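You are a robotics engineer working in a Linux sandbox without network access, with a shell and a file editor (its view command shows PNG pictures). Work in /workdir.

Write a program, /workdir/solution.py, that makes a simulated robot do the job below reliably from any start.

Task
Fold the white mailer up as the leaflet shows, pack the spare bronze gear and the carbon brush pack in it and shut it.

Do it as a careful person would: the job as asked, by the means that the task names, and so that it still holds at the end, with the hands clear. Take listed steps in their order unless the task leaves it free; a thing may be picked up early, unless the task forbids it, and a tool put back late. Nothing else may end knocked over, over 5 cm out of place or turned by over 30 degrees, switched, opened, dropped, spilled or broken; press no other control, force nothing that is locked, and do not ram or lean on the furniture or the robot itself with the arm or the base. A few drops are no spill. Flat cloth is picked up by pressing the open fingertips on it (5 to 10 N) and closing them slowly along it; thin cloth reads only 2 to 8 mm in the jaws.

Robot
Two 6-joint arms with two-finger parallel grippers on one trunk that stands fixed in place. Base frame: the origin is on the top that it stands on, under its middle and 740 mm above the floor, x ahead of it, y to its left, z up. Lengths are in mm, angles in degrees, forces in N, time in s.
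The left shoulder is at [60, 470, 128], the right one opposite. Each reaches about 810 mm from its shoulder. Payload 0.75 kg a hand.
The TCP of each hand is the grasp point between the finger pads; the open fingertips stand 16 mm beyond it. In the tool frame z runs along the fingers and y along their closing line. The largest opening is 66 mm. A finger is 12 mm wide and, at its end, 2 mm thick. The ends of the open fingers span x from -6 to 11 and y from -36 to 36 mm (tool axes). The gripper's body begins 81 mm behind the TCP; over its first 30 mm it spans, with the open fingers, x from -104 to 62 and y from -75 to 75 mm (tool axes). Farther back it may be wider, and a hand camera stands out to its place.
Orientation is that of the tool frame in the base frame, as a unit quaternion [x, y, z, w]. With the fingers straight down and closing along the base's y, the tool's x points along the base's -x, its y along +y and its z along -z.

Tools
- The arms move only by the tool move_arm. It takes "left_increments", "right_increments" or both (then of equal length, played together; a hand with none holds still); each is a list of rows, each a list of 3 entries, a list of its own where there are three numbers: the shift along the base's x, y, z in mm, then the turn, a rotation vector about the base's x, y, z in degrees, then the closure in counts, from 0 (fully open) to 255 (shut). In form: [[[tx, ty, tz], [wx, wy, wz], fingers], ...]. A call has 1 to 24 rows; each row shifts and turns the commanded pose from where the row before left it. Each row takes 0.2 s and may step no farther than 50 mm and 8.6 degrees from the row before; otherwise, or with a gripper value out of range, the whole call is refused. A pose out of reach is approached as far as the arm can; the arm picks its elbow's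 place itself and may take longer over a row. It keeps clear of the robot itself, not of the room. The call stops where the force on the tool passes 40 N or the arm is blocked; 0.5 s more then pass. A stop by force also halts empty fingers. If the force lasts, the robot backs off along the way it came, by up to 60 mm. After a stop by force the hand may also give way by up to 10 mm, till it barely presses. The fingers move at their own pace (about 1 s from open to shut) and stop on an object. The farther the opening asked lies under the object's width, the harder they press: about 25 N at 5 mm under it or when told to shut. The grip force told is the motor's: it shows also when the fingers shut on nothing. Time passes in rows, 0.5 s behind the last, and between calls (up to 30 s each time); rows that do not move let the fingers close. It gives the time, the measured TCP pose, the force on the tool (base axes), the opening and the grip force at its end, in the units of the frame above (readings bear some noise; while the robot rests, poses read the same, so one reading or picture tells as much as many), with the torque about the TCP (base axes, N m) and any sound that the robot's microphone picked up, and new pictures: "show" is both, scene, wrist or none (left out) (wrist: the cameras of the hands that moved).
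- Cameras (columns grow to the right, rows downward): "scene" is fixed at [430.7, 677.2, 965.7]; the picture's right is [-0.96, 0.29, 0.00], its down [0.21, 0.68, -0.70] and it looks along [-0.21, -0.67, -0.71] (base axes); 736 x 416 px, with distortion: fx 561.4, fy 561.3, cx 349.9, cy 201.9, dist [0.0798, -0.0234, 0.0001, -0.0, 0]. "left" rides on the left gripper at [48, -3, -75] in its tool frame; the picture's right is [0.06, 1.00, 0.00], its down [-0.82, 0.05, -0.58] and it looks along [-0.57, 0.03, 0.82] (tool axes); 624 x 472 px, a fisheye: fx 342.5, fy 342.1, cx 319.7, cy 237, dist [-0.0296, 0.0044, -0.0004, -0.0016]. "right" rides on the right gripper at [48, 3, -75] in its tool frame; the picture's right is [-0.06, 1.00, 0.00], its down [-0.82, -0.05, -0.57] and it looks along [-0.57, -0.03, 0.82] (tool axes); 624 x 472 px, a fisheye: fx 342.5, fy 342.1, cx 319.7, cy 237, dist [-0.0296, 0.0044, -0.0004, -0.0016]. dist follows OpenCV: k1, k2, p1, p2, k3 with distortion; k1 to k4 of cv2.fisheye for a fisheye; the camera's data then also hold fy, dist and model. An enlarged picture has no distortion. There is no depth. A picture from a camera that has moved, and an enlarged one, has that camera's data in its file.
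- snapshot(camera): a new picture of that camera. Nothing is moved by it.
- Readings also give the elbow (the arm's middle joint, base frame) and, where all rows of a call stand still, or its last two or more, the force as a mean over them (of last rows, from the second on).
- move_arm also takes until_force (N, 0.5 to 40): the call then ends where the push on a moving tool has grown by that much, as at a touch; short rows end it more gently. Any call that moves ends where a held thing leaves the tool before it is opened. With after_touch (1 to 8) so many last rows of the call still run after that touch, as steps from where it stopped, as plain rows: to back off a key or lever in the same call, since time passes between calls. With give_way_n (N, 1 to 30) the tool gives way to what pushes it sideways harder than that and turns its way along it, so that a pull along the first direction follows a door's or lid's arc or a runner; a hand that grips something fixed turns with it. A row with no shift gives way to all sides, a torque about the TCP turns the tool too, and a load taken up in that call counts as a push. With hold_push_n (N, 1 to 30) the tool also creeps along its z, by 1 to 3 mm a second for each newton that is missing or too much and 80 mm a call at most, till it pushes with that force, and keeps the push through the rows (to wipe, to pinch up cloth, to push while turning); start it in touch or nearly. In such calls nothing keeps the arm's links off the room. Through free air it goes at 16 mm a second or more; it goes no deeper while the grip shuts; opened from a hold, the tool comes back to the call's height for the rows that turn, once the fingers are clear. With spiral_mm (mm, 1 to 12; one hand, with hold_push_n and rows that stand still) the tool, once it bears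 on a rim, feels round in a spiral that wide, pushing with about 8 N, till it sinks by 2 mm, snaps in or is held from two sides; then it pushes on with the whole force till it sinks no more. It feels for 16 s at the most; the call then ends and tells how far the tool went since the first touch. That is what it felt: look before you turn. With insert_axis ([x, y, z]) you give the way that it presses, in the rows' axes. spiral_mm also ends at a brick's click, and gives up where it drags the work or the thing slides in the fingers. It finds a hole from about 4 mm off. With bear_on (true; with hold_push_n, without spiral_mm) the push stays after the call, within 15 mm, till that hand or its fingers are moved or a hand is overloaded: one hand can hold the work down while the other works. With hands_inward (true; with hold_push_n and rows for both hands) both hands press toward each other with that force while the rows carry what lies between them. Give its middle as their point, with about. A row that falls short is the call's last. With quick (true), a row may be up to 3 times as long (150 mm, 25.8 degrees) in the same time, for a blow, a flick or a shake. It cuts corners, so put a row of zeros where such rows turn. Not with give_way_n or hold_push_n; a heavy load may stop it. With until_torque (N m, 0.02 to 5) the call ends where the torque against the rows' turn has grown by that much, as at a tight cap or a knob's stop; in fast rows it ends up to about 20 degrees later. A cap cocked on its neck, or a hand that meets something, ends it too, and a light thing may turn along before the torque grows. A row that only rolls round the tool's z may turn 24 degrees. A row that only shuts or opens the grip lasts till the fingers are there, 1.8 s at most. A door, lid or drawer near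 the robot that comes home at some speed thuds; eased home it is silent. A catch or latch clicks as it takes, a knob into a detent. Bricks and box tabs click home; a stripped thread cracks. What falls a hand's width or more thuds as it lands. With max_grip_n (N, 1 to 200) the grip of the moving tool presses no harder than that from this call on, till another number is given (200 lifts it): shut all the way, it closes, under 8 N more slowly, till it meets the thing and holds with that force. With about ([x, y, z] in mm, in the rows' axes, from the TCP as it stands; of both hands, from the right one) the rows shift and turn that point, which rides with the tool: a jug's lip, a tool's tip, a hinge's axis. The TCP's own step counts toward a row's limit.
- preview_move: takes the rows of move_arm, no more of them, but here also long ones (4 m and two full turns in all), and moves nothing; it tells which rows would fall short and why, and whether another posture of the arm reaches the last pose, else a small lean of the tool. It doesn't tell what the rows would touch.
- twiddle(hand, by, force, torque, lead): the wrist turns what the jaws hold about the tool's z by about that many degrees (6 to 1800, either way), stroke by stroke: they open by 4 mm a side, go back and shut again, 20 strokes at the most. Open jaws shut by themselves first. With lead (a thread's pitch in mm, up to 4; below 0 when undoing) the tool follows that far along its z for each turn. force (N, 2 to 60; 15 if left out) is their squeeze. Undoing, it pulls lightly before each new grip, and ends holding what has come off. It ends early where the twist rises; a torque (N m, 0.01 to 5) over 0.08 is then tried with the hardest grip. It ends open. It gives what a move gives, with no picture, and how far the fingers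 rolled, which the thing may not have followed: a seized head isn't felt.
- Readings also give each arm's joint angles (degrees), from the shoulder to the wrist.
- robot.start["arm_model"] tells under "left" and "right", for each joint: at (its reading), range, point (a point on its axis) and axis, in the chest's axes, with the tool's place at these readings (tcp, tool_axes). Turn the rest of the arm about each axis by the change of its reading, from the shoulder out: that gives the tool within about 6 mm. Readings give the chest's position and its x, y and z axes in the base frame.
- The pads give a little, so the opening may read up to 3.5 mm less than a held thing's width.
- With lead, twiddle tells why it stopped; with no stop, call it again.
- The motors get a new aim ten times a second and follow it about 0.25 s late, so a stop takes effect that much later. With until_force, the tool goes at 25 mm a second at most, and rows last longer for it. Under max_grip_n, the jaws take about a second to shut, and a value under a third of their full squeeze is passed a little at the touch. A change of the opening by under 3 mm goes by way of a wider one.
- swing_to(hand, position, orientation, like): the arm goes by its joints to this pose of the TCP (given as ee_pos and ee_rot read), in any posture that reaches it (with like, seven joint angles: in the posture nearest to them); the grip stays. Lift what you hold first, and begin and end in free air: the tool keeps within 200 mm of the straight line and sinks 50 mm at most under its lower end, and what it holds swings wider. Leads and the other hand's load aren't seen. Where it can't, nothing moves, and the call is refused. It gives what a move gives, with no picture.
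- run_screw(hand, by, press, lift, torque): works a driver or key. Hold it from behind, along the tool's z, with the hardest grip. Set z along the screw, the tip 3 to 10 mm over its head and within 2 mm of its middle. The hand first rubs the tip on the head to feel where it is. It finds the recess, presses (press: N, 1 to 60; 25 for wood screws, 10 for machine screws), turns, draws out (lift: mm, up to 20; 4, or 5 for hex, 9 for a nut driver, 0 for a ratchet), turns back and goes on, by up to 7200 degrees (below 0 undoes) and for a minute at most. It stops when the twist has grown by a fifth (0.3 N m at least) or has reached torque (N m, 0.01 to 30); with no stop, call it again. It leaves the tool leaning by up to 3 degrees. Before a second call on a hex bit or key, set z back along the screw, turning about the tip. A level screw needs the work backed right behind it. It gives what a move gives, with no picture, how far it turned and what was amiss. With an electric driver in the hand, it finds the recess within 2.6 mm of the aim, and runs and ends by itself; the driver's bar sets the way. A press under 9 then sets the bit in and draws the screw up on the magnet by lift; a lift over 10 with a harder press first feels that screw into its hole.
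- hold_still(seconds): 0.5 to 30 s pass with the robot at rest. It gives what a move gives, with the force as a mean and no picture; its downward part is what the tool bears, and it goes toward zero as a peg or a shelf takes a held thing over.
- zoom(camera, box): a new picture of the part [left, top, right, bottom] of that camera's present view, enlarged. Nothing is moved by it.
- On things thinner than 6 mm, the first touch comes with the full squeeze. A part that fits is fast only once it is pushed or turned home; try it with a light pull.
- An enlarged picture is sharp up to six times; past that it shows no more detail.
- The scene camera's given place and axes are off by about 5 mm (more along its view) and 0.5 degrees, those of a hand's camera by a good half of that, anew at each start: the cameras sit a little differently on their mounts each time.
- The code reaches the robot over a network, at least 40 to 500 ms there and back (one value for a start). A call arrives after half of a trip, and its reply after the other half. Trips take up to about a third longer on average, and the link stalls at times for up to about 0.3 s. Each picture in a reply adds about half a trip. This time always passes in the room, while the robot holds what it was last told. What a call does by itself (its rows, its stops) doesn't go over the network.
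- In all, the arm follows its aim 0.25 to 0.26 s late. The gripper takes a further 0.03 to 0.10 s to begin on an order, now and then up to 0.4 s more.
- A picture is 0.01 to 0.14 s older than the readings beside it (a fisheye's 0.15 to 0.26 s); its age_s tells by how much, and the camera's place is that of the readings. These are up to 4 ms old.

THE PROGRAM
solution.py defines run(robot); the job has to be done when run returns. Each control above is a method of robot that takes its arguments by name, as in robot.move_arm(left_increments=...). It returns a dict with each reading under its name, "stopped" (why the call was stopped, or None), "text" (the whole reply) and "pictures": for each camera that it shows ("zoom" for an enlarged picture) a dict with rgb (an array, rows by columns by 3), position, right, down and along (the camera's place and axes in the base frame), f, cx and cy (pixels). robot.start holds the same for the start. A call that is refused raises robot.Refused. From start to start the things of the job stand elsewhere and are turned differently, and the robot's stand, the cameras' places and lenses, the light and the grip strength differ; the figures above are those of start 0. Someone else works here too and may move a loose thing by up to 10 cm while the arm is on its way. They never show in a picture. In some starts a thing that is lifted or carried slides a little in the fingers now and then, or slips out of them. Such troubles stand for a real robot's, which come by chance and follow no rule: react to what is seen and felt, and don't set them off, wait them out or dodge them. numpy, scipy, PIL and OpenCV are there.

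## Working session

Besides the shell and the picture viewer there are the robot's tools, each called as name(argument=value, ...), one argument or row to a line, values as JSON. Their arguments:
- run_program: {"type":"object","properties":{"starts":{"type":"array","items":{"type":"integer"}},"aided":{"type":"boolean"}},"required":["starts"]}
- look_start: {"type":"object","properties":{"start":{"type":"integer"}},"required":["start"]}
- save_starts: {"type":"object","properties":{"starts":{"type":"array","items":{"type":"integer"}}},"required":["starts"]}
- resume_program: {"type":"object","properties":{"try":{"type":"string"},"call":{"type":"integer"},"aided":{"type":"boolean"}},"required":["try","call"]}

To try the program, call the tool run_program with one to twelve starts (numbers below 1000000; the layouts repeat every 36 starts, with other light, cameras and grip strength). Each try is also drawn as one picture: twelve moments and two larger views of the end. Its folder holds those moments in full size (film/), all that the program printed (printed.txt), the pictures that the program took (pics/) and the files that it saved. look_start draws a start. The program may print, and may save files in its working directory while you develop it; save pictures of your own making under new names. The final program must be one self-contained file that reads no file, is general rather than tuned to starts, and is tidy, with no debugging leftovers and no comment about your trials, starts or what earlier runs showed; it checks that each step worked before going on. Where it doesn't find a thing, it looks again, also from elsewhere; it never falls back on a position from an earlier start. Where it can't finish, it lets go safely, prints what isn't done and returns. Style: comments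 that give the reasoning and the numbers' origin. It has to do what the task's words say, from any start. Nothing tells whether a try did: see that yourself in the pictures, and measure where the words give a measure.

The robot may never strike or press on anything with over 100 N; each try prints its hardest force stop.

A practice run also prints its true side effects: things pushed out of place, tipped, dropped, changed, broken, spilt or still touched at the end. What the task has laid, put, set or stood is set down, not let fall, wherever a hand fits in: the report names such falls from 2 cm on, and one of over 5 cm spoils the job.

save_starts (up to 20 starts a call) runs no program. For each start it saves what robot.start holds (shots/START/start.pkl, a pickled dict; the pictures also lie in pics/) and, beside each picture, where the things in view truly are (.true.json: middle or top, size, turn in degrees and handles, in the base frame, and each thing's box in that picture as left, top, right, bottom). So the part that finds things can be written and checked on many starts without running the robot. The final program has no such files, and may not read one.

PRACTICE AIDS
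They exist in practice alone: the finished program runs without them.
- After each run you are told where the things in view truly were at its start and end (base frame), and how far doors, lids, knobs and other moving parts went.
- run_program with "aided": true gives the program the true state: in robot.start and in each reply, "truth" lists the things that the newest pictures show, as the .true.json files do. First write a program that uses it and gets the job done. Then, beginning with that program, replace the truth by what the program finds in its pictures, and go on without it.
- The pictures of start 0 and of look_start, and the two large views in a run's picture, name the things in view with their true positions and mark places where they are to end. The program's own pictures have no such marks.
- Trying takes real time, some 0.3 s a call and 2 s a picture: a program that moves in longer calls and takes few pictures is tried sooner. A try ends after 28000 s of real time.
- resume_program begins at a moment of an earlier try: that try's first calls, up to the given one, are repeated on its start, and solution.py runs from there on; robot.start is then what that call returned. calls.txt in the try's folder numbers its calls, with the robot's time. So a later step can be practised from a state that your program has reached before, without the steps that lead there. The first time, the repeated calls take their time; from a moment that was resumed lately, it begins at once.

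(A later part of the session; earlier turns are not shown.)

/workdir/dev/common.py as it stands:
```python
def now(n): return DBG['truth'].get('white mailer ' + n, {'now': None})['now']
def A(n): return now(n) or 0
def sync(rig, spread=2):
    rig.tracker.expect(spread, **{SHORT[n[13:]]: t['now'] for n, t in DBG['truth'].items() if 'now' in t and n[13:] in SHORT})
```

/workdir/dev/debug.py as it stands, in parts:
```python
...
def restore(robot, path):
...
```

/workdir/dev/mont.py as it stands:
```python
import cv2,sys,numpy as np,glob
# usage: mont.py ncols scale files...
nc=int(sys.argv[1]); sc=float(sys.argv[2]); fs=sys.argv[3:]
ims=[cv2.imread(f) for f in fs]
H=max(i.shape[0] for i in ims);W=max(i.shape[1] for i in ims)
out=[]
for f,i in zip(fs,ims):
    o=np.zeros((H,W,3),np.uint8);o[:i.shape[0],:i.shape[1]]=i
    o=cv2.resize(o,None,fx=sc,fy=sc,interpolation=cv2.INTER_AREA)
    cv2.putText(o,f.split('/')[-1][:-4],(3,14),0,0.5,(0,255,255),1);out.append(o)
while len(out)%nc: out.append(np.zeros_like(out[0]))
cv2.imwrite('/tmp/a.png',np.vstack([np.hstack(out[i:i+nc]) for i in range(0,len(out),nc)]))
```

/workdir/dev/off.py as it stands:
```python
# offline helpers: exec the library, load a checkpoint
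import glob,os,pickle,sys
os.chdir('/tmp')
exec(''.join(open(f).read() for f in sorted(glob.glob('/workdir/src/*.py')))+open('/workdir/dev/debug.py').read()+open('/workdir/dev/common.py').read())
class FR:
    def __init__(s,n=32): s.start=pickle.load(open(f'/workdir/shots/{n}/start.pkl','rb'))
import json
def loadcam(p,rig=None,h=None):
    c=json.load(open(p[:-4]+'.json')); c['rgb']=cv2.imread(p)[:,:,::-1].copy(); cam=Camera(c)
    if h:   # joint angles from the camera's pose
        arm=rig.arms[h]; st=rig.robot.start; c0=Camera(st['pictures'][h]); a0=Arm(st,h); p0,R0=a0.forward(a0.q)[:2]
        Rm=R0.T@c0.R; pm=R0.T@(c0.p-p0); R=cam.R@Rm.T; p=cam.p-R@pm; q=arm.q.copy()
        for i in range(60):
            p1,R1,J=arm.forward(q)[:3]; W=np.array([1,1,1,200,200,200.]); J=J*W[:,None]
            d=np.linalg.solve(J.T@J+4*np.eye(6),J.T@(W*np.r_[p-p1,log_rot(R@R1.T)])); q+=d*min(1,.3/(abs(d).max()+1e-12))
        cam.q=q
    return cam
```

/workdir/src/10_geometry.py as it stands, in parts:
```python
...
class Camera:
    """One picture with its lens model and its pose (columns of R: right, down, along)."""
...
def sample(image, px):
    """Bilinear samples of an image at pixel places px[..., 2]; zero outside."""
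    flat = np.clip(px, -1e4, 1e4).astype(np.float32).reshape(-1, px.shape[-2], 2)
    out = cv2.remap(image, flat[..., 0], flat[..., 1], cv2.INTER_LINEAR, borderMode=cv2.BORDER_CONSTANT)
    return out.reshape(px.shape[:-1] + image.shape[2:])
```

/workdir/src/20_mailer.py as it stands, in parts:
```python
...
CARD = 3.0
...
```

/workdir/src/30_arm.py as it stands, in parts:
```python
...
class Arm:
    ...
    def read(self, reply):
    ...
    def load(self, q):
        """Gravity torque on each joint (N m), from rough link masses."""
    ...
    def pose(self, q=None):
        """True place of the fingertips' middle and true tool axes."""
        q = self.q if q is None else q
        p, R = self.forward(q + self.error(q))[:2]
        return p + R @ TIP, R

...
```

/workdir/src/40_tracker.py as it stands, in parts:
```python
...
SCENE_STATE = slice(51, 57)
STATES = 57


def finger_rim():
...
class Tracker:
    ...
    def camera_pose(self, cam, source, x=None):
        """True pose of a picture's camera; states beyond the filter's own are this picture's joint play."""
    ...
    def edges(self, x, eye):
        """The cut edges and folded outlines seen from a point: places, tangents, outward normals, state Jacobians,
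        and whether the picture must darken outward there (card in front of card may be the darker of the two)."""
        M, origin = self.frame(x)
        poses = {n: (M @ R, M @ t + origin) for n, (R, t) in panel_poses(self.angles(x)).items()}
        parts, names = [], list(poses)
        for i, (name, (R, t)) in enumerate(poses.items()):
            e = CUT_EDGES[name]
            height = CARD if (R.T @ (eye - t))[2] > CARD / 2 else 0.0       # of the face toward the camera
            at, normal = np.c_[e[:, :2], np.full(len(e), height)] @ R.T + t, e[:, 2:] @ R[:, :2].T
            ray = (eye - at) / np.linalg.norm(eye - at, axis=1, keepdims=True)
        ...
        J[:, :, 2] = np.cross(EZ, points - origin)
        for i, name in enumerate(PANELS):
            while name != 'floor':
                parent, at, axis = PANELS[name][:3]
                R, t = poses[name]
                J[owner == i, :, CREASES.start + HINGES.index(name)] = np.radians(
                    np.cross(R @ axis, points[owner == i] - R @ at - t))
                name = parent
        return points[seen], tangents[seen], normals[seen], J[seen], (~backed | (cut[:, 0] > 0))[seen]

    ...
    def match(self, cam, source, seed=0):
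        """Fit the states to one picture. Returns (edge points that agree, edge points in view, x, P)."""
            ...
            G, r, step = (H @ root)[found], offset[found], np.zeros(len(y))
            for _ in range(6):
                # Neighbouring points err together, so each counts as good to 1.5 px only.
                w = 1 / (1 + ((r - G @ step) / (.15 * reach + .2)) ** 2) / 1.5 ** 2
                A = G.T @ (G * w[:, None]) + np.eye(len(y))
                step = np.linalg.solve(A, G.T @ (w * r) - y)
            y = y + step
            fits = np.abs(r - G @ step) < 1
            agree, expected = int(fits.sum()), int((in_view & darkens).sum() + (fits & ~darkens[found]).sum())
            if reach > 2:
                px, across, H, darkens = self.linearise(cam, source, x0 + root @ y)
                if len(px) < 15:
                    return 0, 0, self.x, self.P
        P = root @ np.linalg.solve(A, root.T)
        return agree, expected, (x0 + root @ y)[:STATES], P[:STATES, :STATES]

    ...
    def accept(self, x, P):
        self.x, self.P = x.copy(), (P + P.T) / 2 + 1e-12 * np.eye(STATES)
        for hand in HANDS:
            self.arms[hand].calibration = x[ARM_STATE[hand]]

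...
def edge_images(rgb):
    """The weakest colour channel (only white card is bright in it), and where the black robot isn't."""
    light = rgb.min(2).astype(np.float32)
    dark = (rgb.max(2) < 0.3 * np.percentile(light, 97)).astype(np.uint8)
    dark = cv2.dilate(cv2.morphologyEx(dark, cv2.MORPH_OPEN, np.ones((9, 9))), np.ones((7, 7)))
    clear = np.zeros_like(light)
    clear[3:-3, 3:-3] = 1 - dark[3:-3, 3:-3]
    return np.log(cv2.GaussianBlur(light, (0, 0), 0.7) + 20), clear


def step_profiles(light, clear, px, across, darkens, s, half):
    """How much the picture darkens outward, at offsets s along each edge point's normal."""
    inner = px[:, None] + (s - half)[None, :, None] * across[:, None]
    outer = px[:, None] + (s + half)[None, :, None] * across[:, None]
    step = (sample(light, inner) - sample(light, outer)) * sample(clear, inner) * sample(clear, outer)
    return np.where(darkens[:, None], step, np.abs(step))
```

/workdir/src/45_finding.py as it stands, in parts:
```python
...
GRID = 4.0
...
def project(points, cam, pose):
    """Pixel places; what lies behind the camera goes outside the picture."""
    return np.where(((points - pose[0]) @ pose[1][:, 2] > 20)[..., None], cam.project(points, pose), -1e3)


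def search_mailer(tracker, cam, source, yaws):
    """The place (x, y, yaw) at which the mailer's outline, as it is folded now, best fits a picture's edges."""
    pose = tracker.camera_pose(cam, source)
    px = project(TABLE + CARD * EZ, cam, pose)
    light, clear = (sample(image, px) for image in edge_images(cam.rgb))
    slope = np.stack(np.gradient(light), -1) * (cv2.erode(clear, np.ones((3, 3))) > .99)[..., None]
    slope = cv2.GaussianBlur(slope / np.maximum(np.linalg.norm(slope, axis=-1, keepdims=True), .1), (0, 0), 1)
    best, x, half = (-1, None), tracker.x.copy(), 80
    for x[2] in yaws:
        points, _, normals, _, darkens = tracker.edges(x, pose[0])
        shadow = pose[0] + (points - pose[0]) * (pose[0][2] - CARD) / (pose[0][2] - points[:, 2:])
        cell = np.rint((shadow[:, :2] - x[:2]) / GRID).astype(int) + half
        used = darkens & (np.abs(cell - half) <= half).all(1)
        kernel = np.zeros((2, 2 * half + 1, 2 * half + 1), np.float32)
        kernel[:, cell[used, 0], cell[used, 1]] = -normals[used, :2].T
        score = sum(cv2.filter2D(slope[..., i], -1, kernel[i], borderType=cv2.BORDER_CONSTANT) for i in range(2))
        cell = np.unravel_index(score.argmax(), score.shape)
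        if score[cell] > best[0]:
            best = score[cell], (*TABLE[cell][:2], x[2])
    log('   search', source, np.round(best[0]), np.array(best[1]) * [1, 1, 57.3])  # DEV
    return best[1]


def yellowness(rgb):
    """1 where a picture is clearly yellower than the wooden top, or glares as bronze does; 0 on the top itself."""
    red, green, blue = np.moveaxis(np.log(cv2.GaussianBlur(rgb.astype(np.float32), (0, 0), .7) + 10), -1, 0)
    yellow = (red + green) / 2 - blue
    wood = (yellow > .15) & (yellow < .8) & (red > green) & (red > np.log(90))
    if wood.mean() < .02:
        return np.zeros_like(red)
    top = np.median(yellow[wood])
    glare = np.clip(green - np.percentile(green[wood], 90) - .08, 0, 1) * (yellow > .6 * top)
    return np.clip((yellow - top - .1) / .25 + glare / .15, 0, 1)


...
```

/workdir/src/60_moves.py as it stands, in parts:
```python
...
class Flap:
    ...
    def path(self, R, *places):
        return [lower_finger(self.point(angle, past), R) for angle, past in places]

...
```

```bash
cd /workdir; for s in 75 83 87; do grep -B9 -A1 "passed its limit" runs/074_start$s/log.txt | grep -v doubt | cut -c1-170 | head -12; echo; done
```

```text
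== checkpoint hr call 257 508s M(209,5) y91 back=77 front=89 be-=86 fe-=89 i-=-41 w-=12 o-=51 t-=122 be+=84 fe+=78
#258 511s/1024 R[-115.3  -24.    60.2] e[ 2.2  1.  -1. ] F[16 -5 -4] w1.9 | M(209,5,2) y91 t1 front=89 o-=42 t-=72 i-=-5
#259 512s/1027 R[-100.3  -24.5  112.3] e[ 0.2  0.5 -1.1] F[-13   5  -3] w62.7 | M(209,5,2) y91 t0 t-=62 i-=-12
#260 515s/1032 R[-159.3  -25.8   62.3] e[-0.3 -0.8  0.4] F[ 1 -1  7] w62.7 | o-=16 t-=88 i-=-9
#261 517s/1037 R[-97.2 -24.7  57.1] e[ 0.2  0.3 -0.3] F[-12   6   3] w48.6 | o-=37 t-=114 i-=-4
#262 519s/1040 R[-58.  -24.1  69.8] e[ 7.1  0.9 13.7] F[-11   6  14] w46.4 | fe-=172 o-=82 back=76 t-=126 be-=151 i-=-24
#263 521s/1043 R[-54.4 -23.2  61.3] e[10.   1.8 17.1] F[-10   6  19] w41.9 | M(209,5,1) y91 t0 o-=83 t-=128 be-=152 i-=-26
#264 522s/1045 R[-54.8 -22.8  58.4] e[11.5  2.2 26.6] F[-16   9  28] w37.8 | o-=85 t-=133 be-=155 i-=-32
== checkpoint or call 264 522s M(209,5) y91 back=76 front=89 be-=155 fe-=172 i-=-32 w-=12 o-=85 t-=133 be+=83 fe+=78
   ! stopped in row 3 (right hand): the force on the tool passed its limit at 40 N (the readings are from after the stop); the commanded pose is now the measured one
#265 523s/1048 R[-53.  -22.6  58. ] e[0. 0. 0.] F[ 8 -4  6] w27.8 | M(209,5,2) y91 t0 front=87 fe+=80 o-=91 back=75 be+=82 t-=120 be-=160 i-=-17
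NOTE the right side wall stopped in row 3 (right hand): the force on the tool passed its limit at 40 N (the readings are from after the stop); the commanded pose is now t

== checkpoint hr call 320 646s M(222,5) y90 back=81 front=88 be-=88 fe-=90 i-=-41 w-=13 o-=50 t-=122 be+=80 fe+=76
#321 648s/1285 R[-115.4  -24.2   60.3] e[ 2.1  0.8 -0.8] F[16 -6 -3] w1.7 | M(222,5,2) y90 t1 o-=42 t-=72 i-=-6
#322 650s/1289 R[-100.3  -23.6  111.6] e[ 0.2  1.4 -1.9] F[-13   6  -4] w61.5 | t-=63 i-=-13
#323 653s/1294 R[-158.9  -24.    63.2] e[0.1 1.  1.3] F[0 0 6] w61.5 | M(222,5,2) y90 t0 o-=16 t-=88 i-=-9
#324 655s/1298 R[-98.  -24.4  56.6] e[-0.5  0.6 -0.8] F[-10   5   4] w48.6 | M(222,4,2) y90 t0 o-=37 t-=113 i-=-3 be+=79
#325 657s/1302 R[-59.6 -28.8  69.4] e[ 5.6 -3.8 13.3] F[-9  5 14] w45.9 | M(225,6,2) y92 t0 fe-=169 o-=80 t-=129 i-=-25 be-=158 fe+=78
#326 659s/1305 R[-55.8 -28.3  60.8] e[ 8.6 -3.3 16.6] F[-9  4 16] w42.5 | M(225,6,1) y92 t0 fe-=172 o-=82 t-=134 i-=-24 be-=166
#327 660s/1307 R[-56.6 -28.2  57.9] e[ 9.7 -3.2 26.1] F[-15   8  26] w38.4 | o-=82 t-=140 i-=-30
== checkpoint or call 327 660s M(225,6) y92 back=81 front=87 be-=166 fe-=172 i-=-30 w-=13 o-=82 t-=140 be+=79 fe+=78
   ! stopped in row 3 (right hand): the force on the tool passed its limit at 40 N (the readings are from after the stop); the commanded pose is now the measured one
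#328 661s/1311 R[-55.6 -28.1  55.8] e[0. 0. 0.] F[12 -5  5] w28.6 | M(225,6,2) y92 t0 front=86 o-=87 t-=133 i-=-14 be-=168 fe+=80 back=80
NOTE the right side wall stopped in row 3 (right hand): the force on the tool passed its limit at 40 N (the readings are from after the stop); the commanded pose is now t

#314 671s/1345 R[-157.6  -26.    62.9] e[ 1.4 -1.   1. ] F[0 0 6] w61.6 | M(216,5,2) y90 t0 o-=17 t-=92 i-=-12
#315 673s/1350 R[-96.8 -25.   58.4] e[0.6 0.  1.1] F[-8  4  2] w48.6 | o-=40 t-=113 i-=-6
#316 675s/1354 R[-58.1 -25.1  71.4] e[ 7.1 -0.1 15.3] F[-12   6  16] w46.7 | fe+=73 fe-=150 o-=84 t-=122 i-=-35 be-=146
#317 677s/1359 R[-54.  -25.3  64.2] e[10.4 -0.3 20. ] F[-8  5 19] w42.2 | M(216,5,1) y90 t0 fe-=152 o-=87 t-=120 be-=148
#318 678s/1361 R[-53.7 -25.2  61.7] e[12.7 -0.2 29.9] F[-16  10  31] w38.0 | fe-=155 o-=88 t-=122 i-=-40 be+=83 be-=151
== checkpoint or call 318 678s M(216,5) y90 back=82 front=85 be-=151 fe-=155 i-=-40 w-=13 o-=88 t-=122 be+=83 fe+=73 flap=-10
#319 680s/1365 R[-53.  -25.3  54. ] e[18.1 -0.3 36.9] F[-16  10  36] w27.7 | fe-=172 o-=95 t-=148 i-=-30 be-=171
== checkpoint pr call 319 680s M(216,5) y90 back=82 front=84 be-=171 fe-=172 i-=-30 w-=13 o-=95 t-=148 be+=83 fe+=73 flap=-10
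#320 681s/1367 R[-55.1 -25.9  50.2] e[22.4 -0.9 37.2] F[15 -4 30] w15.6 | t-=150
   ! stopped in row 3 (right hand): the force on the tool passed its limit at 40 N (the readings are from after the stop); the commanded pose is now the measured one
#321 683s/1371 R[-56.5 -26.2  47.6] e[0. 0. 0.] F[-2  1  0] w6.5 | M(216,5,2) y90 t0 front=83 t-=140 i-=-15
NOTE the right side wall stopped in row 3 (right hand): the force on the tool passed its limit at 40 N (the readings are from after the stop); the commanded pose is now t
```

```bash
cd /workdir; for s in 79 86; do grep -B12 -A1 "thud" runs/074_start$s/log.txt | grep -v doubt | cut -c1-170 | head -14; echo; done; python3 dev/mont.py 2 1 runs/074_start74/m396_left.jpg runs/074_start74/m396_right.jpg $(ls runs/074_start79/film/*.png | sed -n '10p') $(ls runs/074_start86/film/*.png | sed -n '11p') 2>&1 | tail -1; ls runs/074_start74/m39*
```

```text
#197 337s/680 R[-94.8 105.6  97. ] e[-1.3 -7.9 -1. ] F[  9 -12  -4] w1.9 | M(306,12,1) y91 t1 w-=48 back=40 lid=6
#198 338s/681 R[-94.8 105.4  97. ] e[-0.  -0.2  0. ] F[-5  3 -2] w1.9 | M(306,12,1) y91 t0
#199 340s/685 L[60.5 11.1 42.1] e[-1.5  1.1  2.1] F[-1 -1 -8] | M(306,13,1) y91 t1 lid=4
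#200 345s/692 L[186.3  13.8  34.7] e[ 1.3 -0.2 -0.3] F[-6 -9 -3] w50.2 | M(306,14,1) y91 t2
#201 346s/694 L[186.   13.4  19.3] e[ 1.  -0.6 -1.2] F[ 0 -2  4] w50.2 | 
#202 348s/699 L[186.3  16.9   3. ] e[ 1.3  2.9 -2.5] F[ 0 -2 21] w50.4 | M(306,14,1) y91 t4 back=36 lid=6
#203 353s/710 R[-103.2  -47.    79. ] e[ 2.4 -6.6  8.1] F[-1  3  6] w1.9 | M(307,15,3) y91 t11 i+=3 t+=2 o-=2 o+=-6 be-=-2 w-=-10 lid=2
#204 358s/719 R[-126.1   51.8  154.3] e[ 2.  -0.7  1.8] F[ 2 -1 -6] w44.9 | M(307,16,-1) y92 t20 i+=0 t+=-0 o-=1 o+=0 w-=9 lid=1
== checkpoint bv call 204 358s M(307,16) y92 back=36 front=77 fe-=-19 w-=9 fe+=-19
#205 363s/728 R[-189.8   80.7  109.1] e[ 0.2  0.7 -0.9] F[ 3 -1  4] | M(307,16,-1) y92 t21 back=59
#207 match right 43/238 BAD (292.2,9.8) y86.4 sd[3.1 3.2] front=77~0 back=73~6 fe+=-18~1 fe-=-18~1 w-=11~6 | 
#208 369s/740 R[-60.9  98.   63.5] e[-0.9 -0.5 -0.7] F[-8  1  2] | M(307,16,-1) y92 t22
   ! heard: thud
#209 373s/745 R[-63.6  10.6  36.8] e[-3.6 -6.5 -0.2] F[-9  3  1] | M(608,156,-660) y60 t148

#280 538s/1075 L[62.9  9.6 30. ] e[ 0.9 -0.4  0. ] F[8 9 1] | 
#281 539s/1077 L[61.3  9.3 19.4] e[-0.7 -0.7 -0. ] F[-2 -1  5] | 
#282 542s/1081 L[63.6 10.2  2.7] e[ 1.6  0.2 -1.8] F[ 0  1 23] | M(304,11,1) y90 t0
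#284 549s/1097 R[-94.1 107.1  97. ] e[-0.7 -6.4 -1. ] F[ 12 -11  -4] w2.0 | M(305,12,1) y90 t3 back=39 lid=4 w-=49
#285 550s/1099 R[-94.1 107.1  96.9] e[ 0.   0.  -0.1] F[-1  3 -3] w2.0 | 
#286 552s/1103 L[60.6 11.5 40.3] e[-1.4  1.5  0.3] F[-1  0 -8] | 
#287 557s/1111 L[186.3  12.4  34.7] e[ 1.3 -1.6 -0.3] F[-7 -9 -5] w50.3 | M(305,13,1) y91 t4 back=37
#288 558s/1113 L[184.8  15.2  20.5] e[-0.2  1.2 -0. ] F[ 0 -1  4] w50.3 | M(305,13,1) y91 t5
#289 560s/1117 L[187.7  15.    3.4] e[ 2.7  1.  -2.1] F[-3  1 17] w50.4 | M(305,13,1) y91 t7 back=34 lid=5
#290 565s/1128 R[-106.   -47.5   75.5] e[-0.4 -7.1  4.7] F[-5  7  6] w2.0 | M(309,15,0) y91 t16 o+=-3 i+=2 lid=1 w-=-9
#291 571s/1139 R[-126.8   51.8  154. ] e[ 1.2 -0.7  1.5] F[ 2 -1 -6] w45.1 | M(308,15,-2) y92 t26 o+=-0 i+=0 w-=10
== checkpoint bv call 291 571s M(308,15) y92 back=34 front=77 fe-=-16 w-=10 fe+=-16
   ! heard: thud, thud
#292 576s/1148 R[-191.2   79.6  107.5] e[-1.2 -0.4 -2.5] F[11 -5  1] | M(382,-72,-695) y97 t62

runs/074_start74/m396_left.jpg
runs/074_start74/m396_right.jpg
runs/074_start74/m397_left.jpg
runs/074_start74/m397_right.jpg
runs/074_start74/m397_scene.jpg
```

```bash
cd /workdir; python3 dev/mont.py 2 1 runs/074_start74/m396_left.jpg runs/074_start74/m396_right.jpg runs/074_start79/m207_right.jpg runs/074_start83/m359_right.jpg; cat dev/ortho.py | head -30
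```

```text
# top-down rectified scene pictures: python3 dev/ortho.py starts... -> /tmp/a.png
import sys,pickle
exec(open('/workdir/src/10_geometry.py').read())
ims=[]
for s in sys.argv[1:]:
    st=pickle.load(open(f'/workdir/shots/{s}/start.pkl','rb')); c=Camera(st['pictures']['scene'])
    xs=np.arange(-350,500,3.); ys=np.arange(-520,450,3.)
    P=np.stack([*np.meshgrid(xs,ys[::-1]),np.zeros((len(ys),len(xs)))],-1)
    im=sample(c.rgb,c.project(P))[:,:,::-1].copy()
    f=lambda x,y:(int((x+350)/3),int((449-y)/3))
    for x0,y0,col in ((205,5,(0,0,255)),):
        for n,(a,b,cc,d) in dict(a=(106,206,-107,-206),b=(-107,120,-200,-120),c=(-200,67,-251,-67)).items():
            cv2.rectangle(im,f(x0+a,y0+b),f(x0+cc,y0+d),col,1)
    cv2.putText(im,s,(5,15),0,.5,(0,255,0),1); ims.append(im)
while len(ims)%6: ims.append(0*im)
cv2.imwrite('/tmp/a.png',np.vstack([np.hstack(ims[i:i+6]) for i in range(0,len(ims),6)]))
```

View /tmp/a.png

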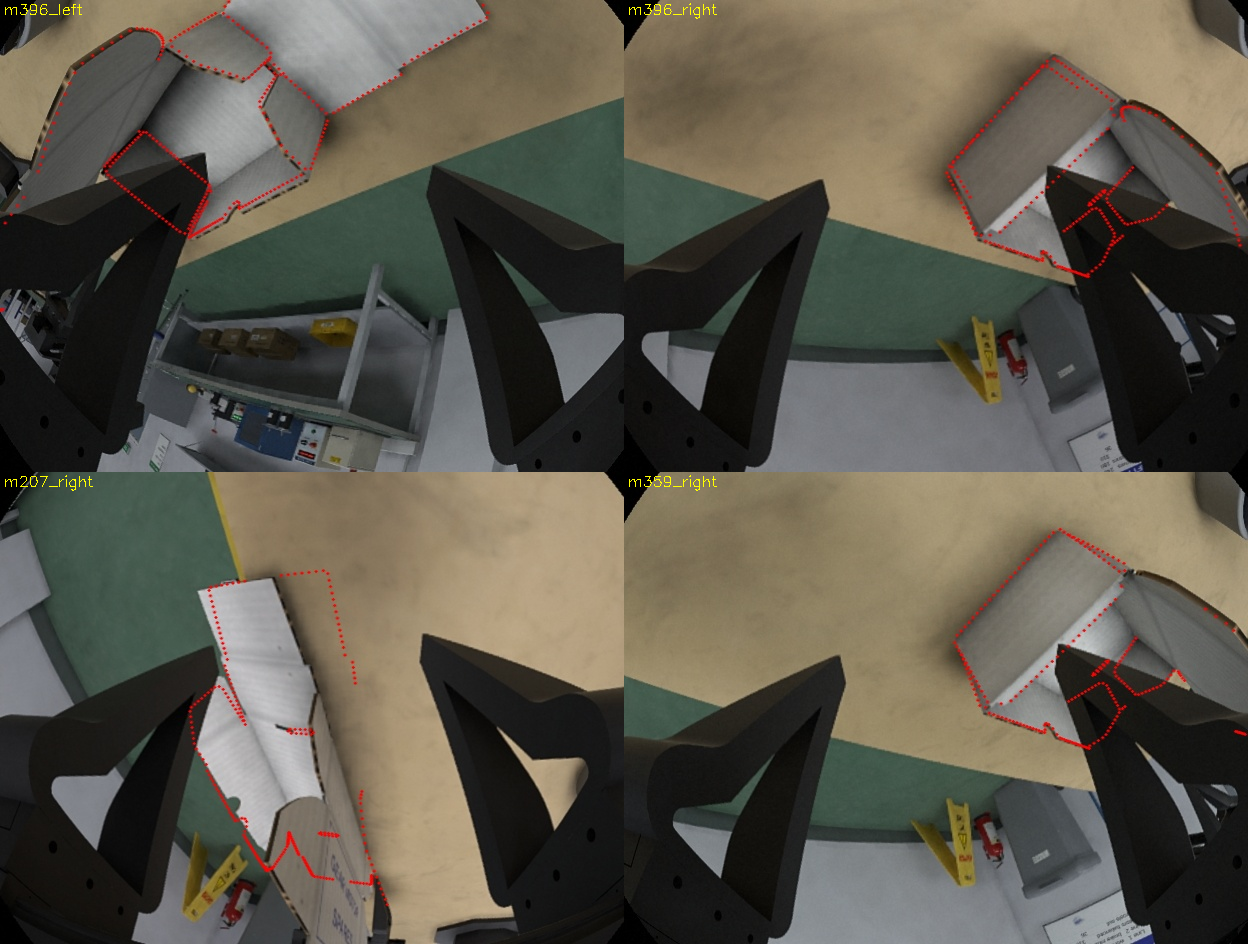

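```bash
cd /workdir; cat > /tmp/e3.py <<'EOF'
exec(open('/workdir/dev/off.py').read())
ims=[]
for s in range(36):
    st=pickle.load(open(f'/workdir/shots/{s}/start.pkl','rb')); c=Camera(st['pictures']['scene'])
    xs=np.arange(150,560,2.); ys=np.arange(-560,300,4.)
    P=np.stack([*np.meshgrid(xs,ys),np.zeros((len(ys),len(xs)))],-1)
    im=sample(c.rgb,c.project(P)).astype(float)
    green=(im[...,1]>im[...,0]+8)
    e=[]
    for y0 in (-450,-250,200):
        g=green[(ys>y0-60)&(ys<y0+60)].mean(0); k=np.argmax(np.cumsum(.4-g)); e.append(int(xs[k]))
    T={t['name']:t for t in json.load(open(glob.glob(f'/workdir/shots/{s}/pics/*scene.true.json')[0]))['things']}
    m=T.get('white mailer',{'centre':[0,0],'yaw':0})
    print(s,e,np.round(m['centre'][:2]).astype(int),round(m['yaw']),end=' | ' if s%3<2 else '\n')
    ims.append(im[::-1,::2,::-1])
cv2.imwrite('/tmp/a.png',np.vstack([np.hstack(ims[i:i+12]) for i in range(0,36,12)]))
EOF
python3 /tmp/e3.py
```

```text
0 [372, 370, 444] [238 -30] 102 | 1 [544, 518, 350] [179  40] 121 | 2 [558, 358, 354] [201 163] 60
3 [558, 544, 420] [193  19] 54 | 4 [400, 396, 416] [271 137] 95 | 5 [558, 382, 348] [221 126] 103
6 [558, 558, 510] [184 131] 114 | 7 [558, 558, 308] [178  26] 103 | 8 [304, 304, 558] [148 -18] 98
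9 [558, 410, 418] [265 104] 69 | 10 [358, 356, 360] [224  83] 127 | 11 [388, 390, 396] [214 117] 123
12 [350, 374, 428] [189  21] 116 | 13 [394, 400, 558] [237   1] 68 | 14 [556, 310, 348] [162   7] 62
15 [346, 372, 354] [223  96] 64 | 16 [558, 558, 398] [189 172] 128 | 17 [356, 402, 414] [246 -22] 78
18 [344, 344, 362] [177  11] 75 | 19 [364, 410, 558] [158  55] 59 | 20 [558, 368, 410] [188  96] 69
21 [350, 366, 356] [189  -2] 111 | 22 [558, 352, 370] [184  50] 76 | 23 [558, 558, 348] [215  63] 94
24 [412, 434, 558] [292 -15] 83 | 25 [368, 392, 558] [213  17] 119 | 26 [348, 388, 356] [191 117] 55
27 [558, 354, 408] [173  36] 79 | 28 [558, 558, 558] [  -4 -154] -99 | 29 [558, 558, 400] [198 109] 124
30 [466, 370, 390] [249  65] 73 | 31 [558, 380, 370] [177  54] 61 | 32 [350, 350, 348] [247  25] 93
33 [318, 390, 558] [195  60] 93 | 34 [404, 404, 428] [280  72] 121 | 35 [306, 346, 482] [144  60] 122[ WARN:0@1.628] global loadsave.cpp:1063 imwrite_ Unsupported depth image for selected encoder is fallbacked to CV_8U.
```

View /tmp/a.png

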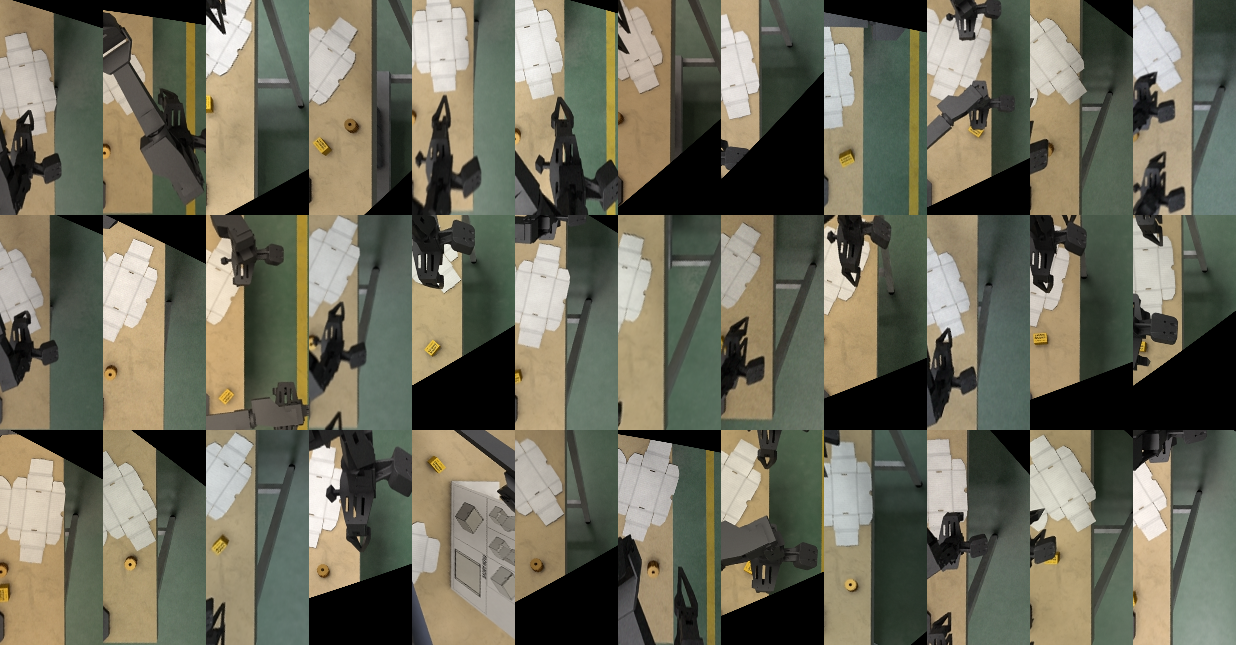

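```bash
cd /workdir; python3 - <<'EOF'
def sub(f,a,b,n=1):
    s=open('src/'+f).read(); assert s.count(a)>=1,(f,a); open('src/'+f,'w').write(s.replace(a,b) if n==0 else s.replace(a,b,n))
sub('40_tracker.py','''        and whether the picture must darken outward there (card in front of card may be the darker of the two)."""''',
'''        and their kinds. Card that lies flat is BRIGHT against anything; standing, it may be in the shade but is still
        PLAIN to see; in front of other card it may be FAINT."""''')
sub('40_tracker.py','''        return points[seen], tangents[seen], normals[seen], J[seen], (~backed | (cut[:, 0] > 0))[seen]''',
'''        level = np.array([R[2, 2] > 0.8 for R, _ in poses.values()])[owner.astype(int)]
        kinds = np.where(backed & (cut[:, 0] == 0), FAINT, np.where(level, BRIGHT, PLAIN))
        return points[seen], tangents[seen], normals[seen], J[seen], kinds[seen]''')
sub('40_tracker.py',"STATES = 57\n","STATES = 57\nBRIGHT, PLAIN, FAINT = range(3)\n")
sub('40_tracker.py',"int((in_view & darkens).sum() + (fits & ~darkens[found]).sum())","int((in_view & (kinds != FAINT)).sum() + (fits & (kinds[found] == FAINT)).sum())")
sub('40_tracker.py','''    """The weakest colour channel (only white card is bright in it), and where the black robot isn't."""''',
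'''    """The weakest colour channel (only white card is bright in it) with the strongest, and where the black robot isn't."""''')
sub('40_tracker.py',"    return np.log(cv2.GaussianBlur(light, (0, 0), 0.7) + 20), clear","    return np.log(cv2.GaussianBlur(np.dstack([light, rgb.max(2)]), (0, 0), 0.7) + 20), clear")
sub('40_tracker.py','''    """How much the picture darkens outward, at offsets s along each edge point's normal."""''','''    """How much of an edge the picture shows at offsets s along each edge point's normal."""''')
sub('40_tracker.py','''    step = (sample(light, inner) - sample(light, outer)) * sample(clear, inner) * sample(clear, outer)
    return np.where(darkens[:, None], step, np.abs(step))''','''    step = sample(light, inner) - sample(light, outer)
    return np.where(kinds[:, None] == BRIGHT, step[..., 0], np.abs(step).max(-1)) * sample(clear, inner) * sample(clear, outer)''')
sub('40_tracker.py','darkens','kinds',0)
s=open('src/45_finding.py').read()
a=s.index('    slope = np.stack(np.gradient(light)'); b=s.index("        cell = np.unravel_index(score.argmax(), score.shape)")
s=s[:a]+'''    slopes = (np.gradient(light, axis=0) + 1j * np.gradient(light, axis=1)) * (cv2.erode(clear, np.ones((3, 3))) > .99)[..., None]
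    slopes /= np.maximum(np.abs(slopes), .1)
    # Squared, a slope is the same whichever side of the edge is the brighter.
    signed, unsigned = slopes[..., 0], (slopes ** 2).mean(-1)
    maps = [cv2.GaussianBlur(image, (0, 0), 1) for image in (signed.real, signed.imag, unsigned.real, unsigned.imag)]

    def shadow(points):                     # where the line of sight through them meets the table, as x + iy
        return (pose[0] + (points - pose[0]) * (pose[0][2] - CARD) / (pose[0][2] - points[:, 2:]))[:, :2] @ [1, 1j]

    best, x, half = (-1, None), tracker.x.copy(), 80
    for x[2] in yaws:
        points, tangents, normals, _, kinds = tracker.edges(x, pose[0])
        at, along = (shadow(points) - x[:2] @ [1, 1j]) / GRID, shadow(points + tangents) - shadow(points)
        cell = np.rint(np.c_[at.real, at.imag]).astype(int) + half
        used = (np.abs(cell - half) <= half).all(1)
        inward, across = -normals[:, :2] * (kinds == BRIGHT)[:, None], -np.exp(2j * np.angle(along)) * (kinds == PLAIN)
        kernel = np.zeros((4, 2 * half + 1, 2 * half + 1), np.float32)
        kernel[:, cell[used, 0], cell[used, 1]] = np.c_[inward, across.real, across.imag][used].T
        score = sum(cv2.filter2D(image, -1, k, borderType=cv2.BORDER_CONSTANT) for image, k in zip(maps, kernel) if k.any())
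'''+s[b:]
s=s.replace('''def yellowness(''','''def table_edge(tracker, cams):
    """The x at which the top ends: there the red of wood drops to that of the floor, all along a straight line."""
    xs, steps = np.arange(270, 480, 2.0), []
    for hand, cam in cams.items():
        ys = np.arange(-150, 151, 10.0) + cam.p[1]
        px = project(np.stack(np.meshgrid(xs, ys, 0), -1)[:, :, 0], cam, tracker.camera_pose(cam, hand))
        red, clear = sample(np.log(cam.rgb[..., 0].astype(np.float32) + 20), px), sample(edge_images(cam.rgb)[1], px) > .9
        steps.append(np.where(clear[:, :-4] & clear[:, 4:], np.clip(red[:, :-4] - red[:, 4:], -.5, .5), 0))
    step = np.vstack(steps).mean(0)
    first = np.argmax(step > .7 * step.max())
    log('   edge', xs[2:-2][first], step.max())  # DEV
    return np.average(xs[2:-2][first:first + 4], weights=np.maximum(step[first:first + 4], 1e-3)) if step.max() > .15 else None


def yellowness(''')
open('src/45_finding.py','w').write(s)
EOF
cat >> dev/off.py <<'EOF'
def runcam(run,n,src):
    cam=loadcam(f'/workdir/runs/{run}/pics/{n:03d}_{src}.png')
    if src!='scene': cam.q=np.load(f'/workdir/runs/{run}/q{n:03d}.npy')
    return cam
def runrig(run,n=None,ck='cal'):
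    rig=restore(FR(0),sorted(glob.glob(f'/workdir/runs/{run}/ck_*.pkl'))[0])
    if n: rig.tracker.accept(*pickle.load(open(f'/workdir/runs/{run}/x{n:03d}.pkl','rb')))
    return rig
EOF
grep -n "def sample" -A12 src/10_geometry.py; cat > /tmp/e4.py <<'EOF'
exec(open('/workdir/dev/off.py').read())
import re,time
log=lambda *a:None
for run in ('074_start74','074_start75','074_start82','074_start87'):
    L=open(f'/workdir/runs/{run}/log.txt').read()
    xs=sorted(int(f[-7:-4]) for f in glob.glob(f'/workdir/runs/{run}/x*.pkl'))
    xs=[n for n in xs if os.path.exists(f'/workdir/runs/{run}/pics/{n-1:03d}_left.png') and os.path.exists(f'/workdir/runs/{run}/pics/{n:03d}_right.png')]
    for n in xs[-5:]:
        rig=runrig(run,n); o=[]; t=time.time()
        for src,k in (('left',n-1),('right',n)):
            a,b,x,P=rig.tracker.match(runcam(run,k,src),src); o.append(f'{a}/{b}')
        old=re.findall(rf'#{n} match \w+ (\d+/\d+)',L)
        pl=search_mailer(rig.tracker,runcam(run,n,'right'),'right',rig.tracker.x[2]+np.radians(np.arange(-45,46,3)))
        print(run[4:],n,o,old,np.round((np.array(pl)-rig.tracker.x[:3])*[1,1,57.3]),round(time.time()-t,1))
EOF
python3 /tmp/e4.py
```

```text
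83:def sample(image, px):
84-    """Bilinear samples of an image at pixel places px[..., 2]; zero outside."""
85-    flat = np.clip(px, -1e4, 1e4).astype(np.float32).reshape(-1, px.shape[-2], 2)
86-    out = cv2.remap(image, flat[..., 0], flat[..., 1], cv2.INTER_LINEAR, borderMode=cv2.BORDER_CONSTANT)
87-    return out.reshape(px.shape[:-1] + image.shape[2:])Traceback (most recent call last):
  File "/tmp/e4.py", line 11, in <module>
    a,b,x,P=rig.tracker.match(runcam(run,k,src),src); o.append(f'{a}/{b}')
                              ~~~~~~^^^^^^^^^^^
  File "<string>", line 20, in runcam
    fid = stack.enter_context(open(os.fspath(file), "rb"))
                              ~~~~^^^^^^^^^^^^^^^^^^^^^^^
FileNotFoundError: [Errno 2] No such file or directory: '/workdir/runs/074_start74/q085.npy'
```

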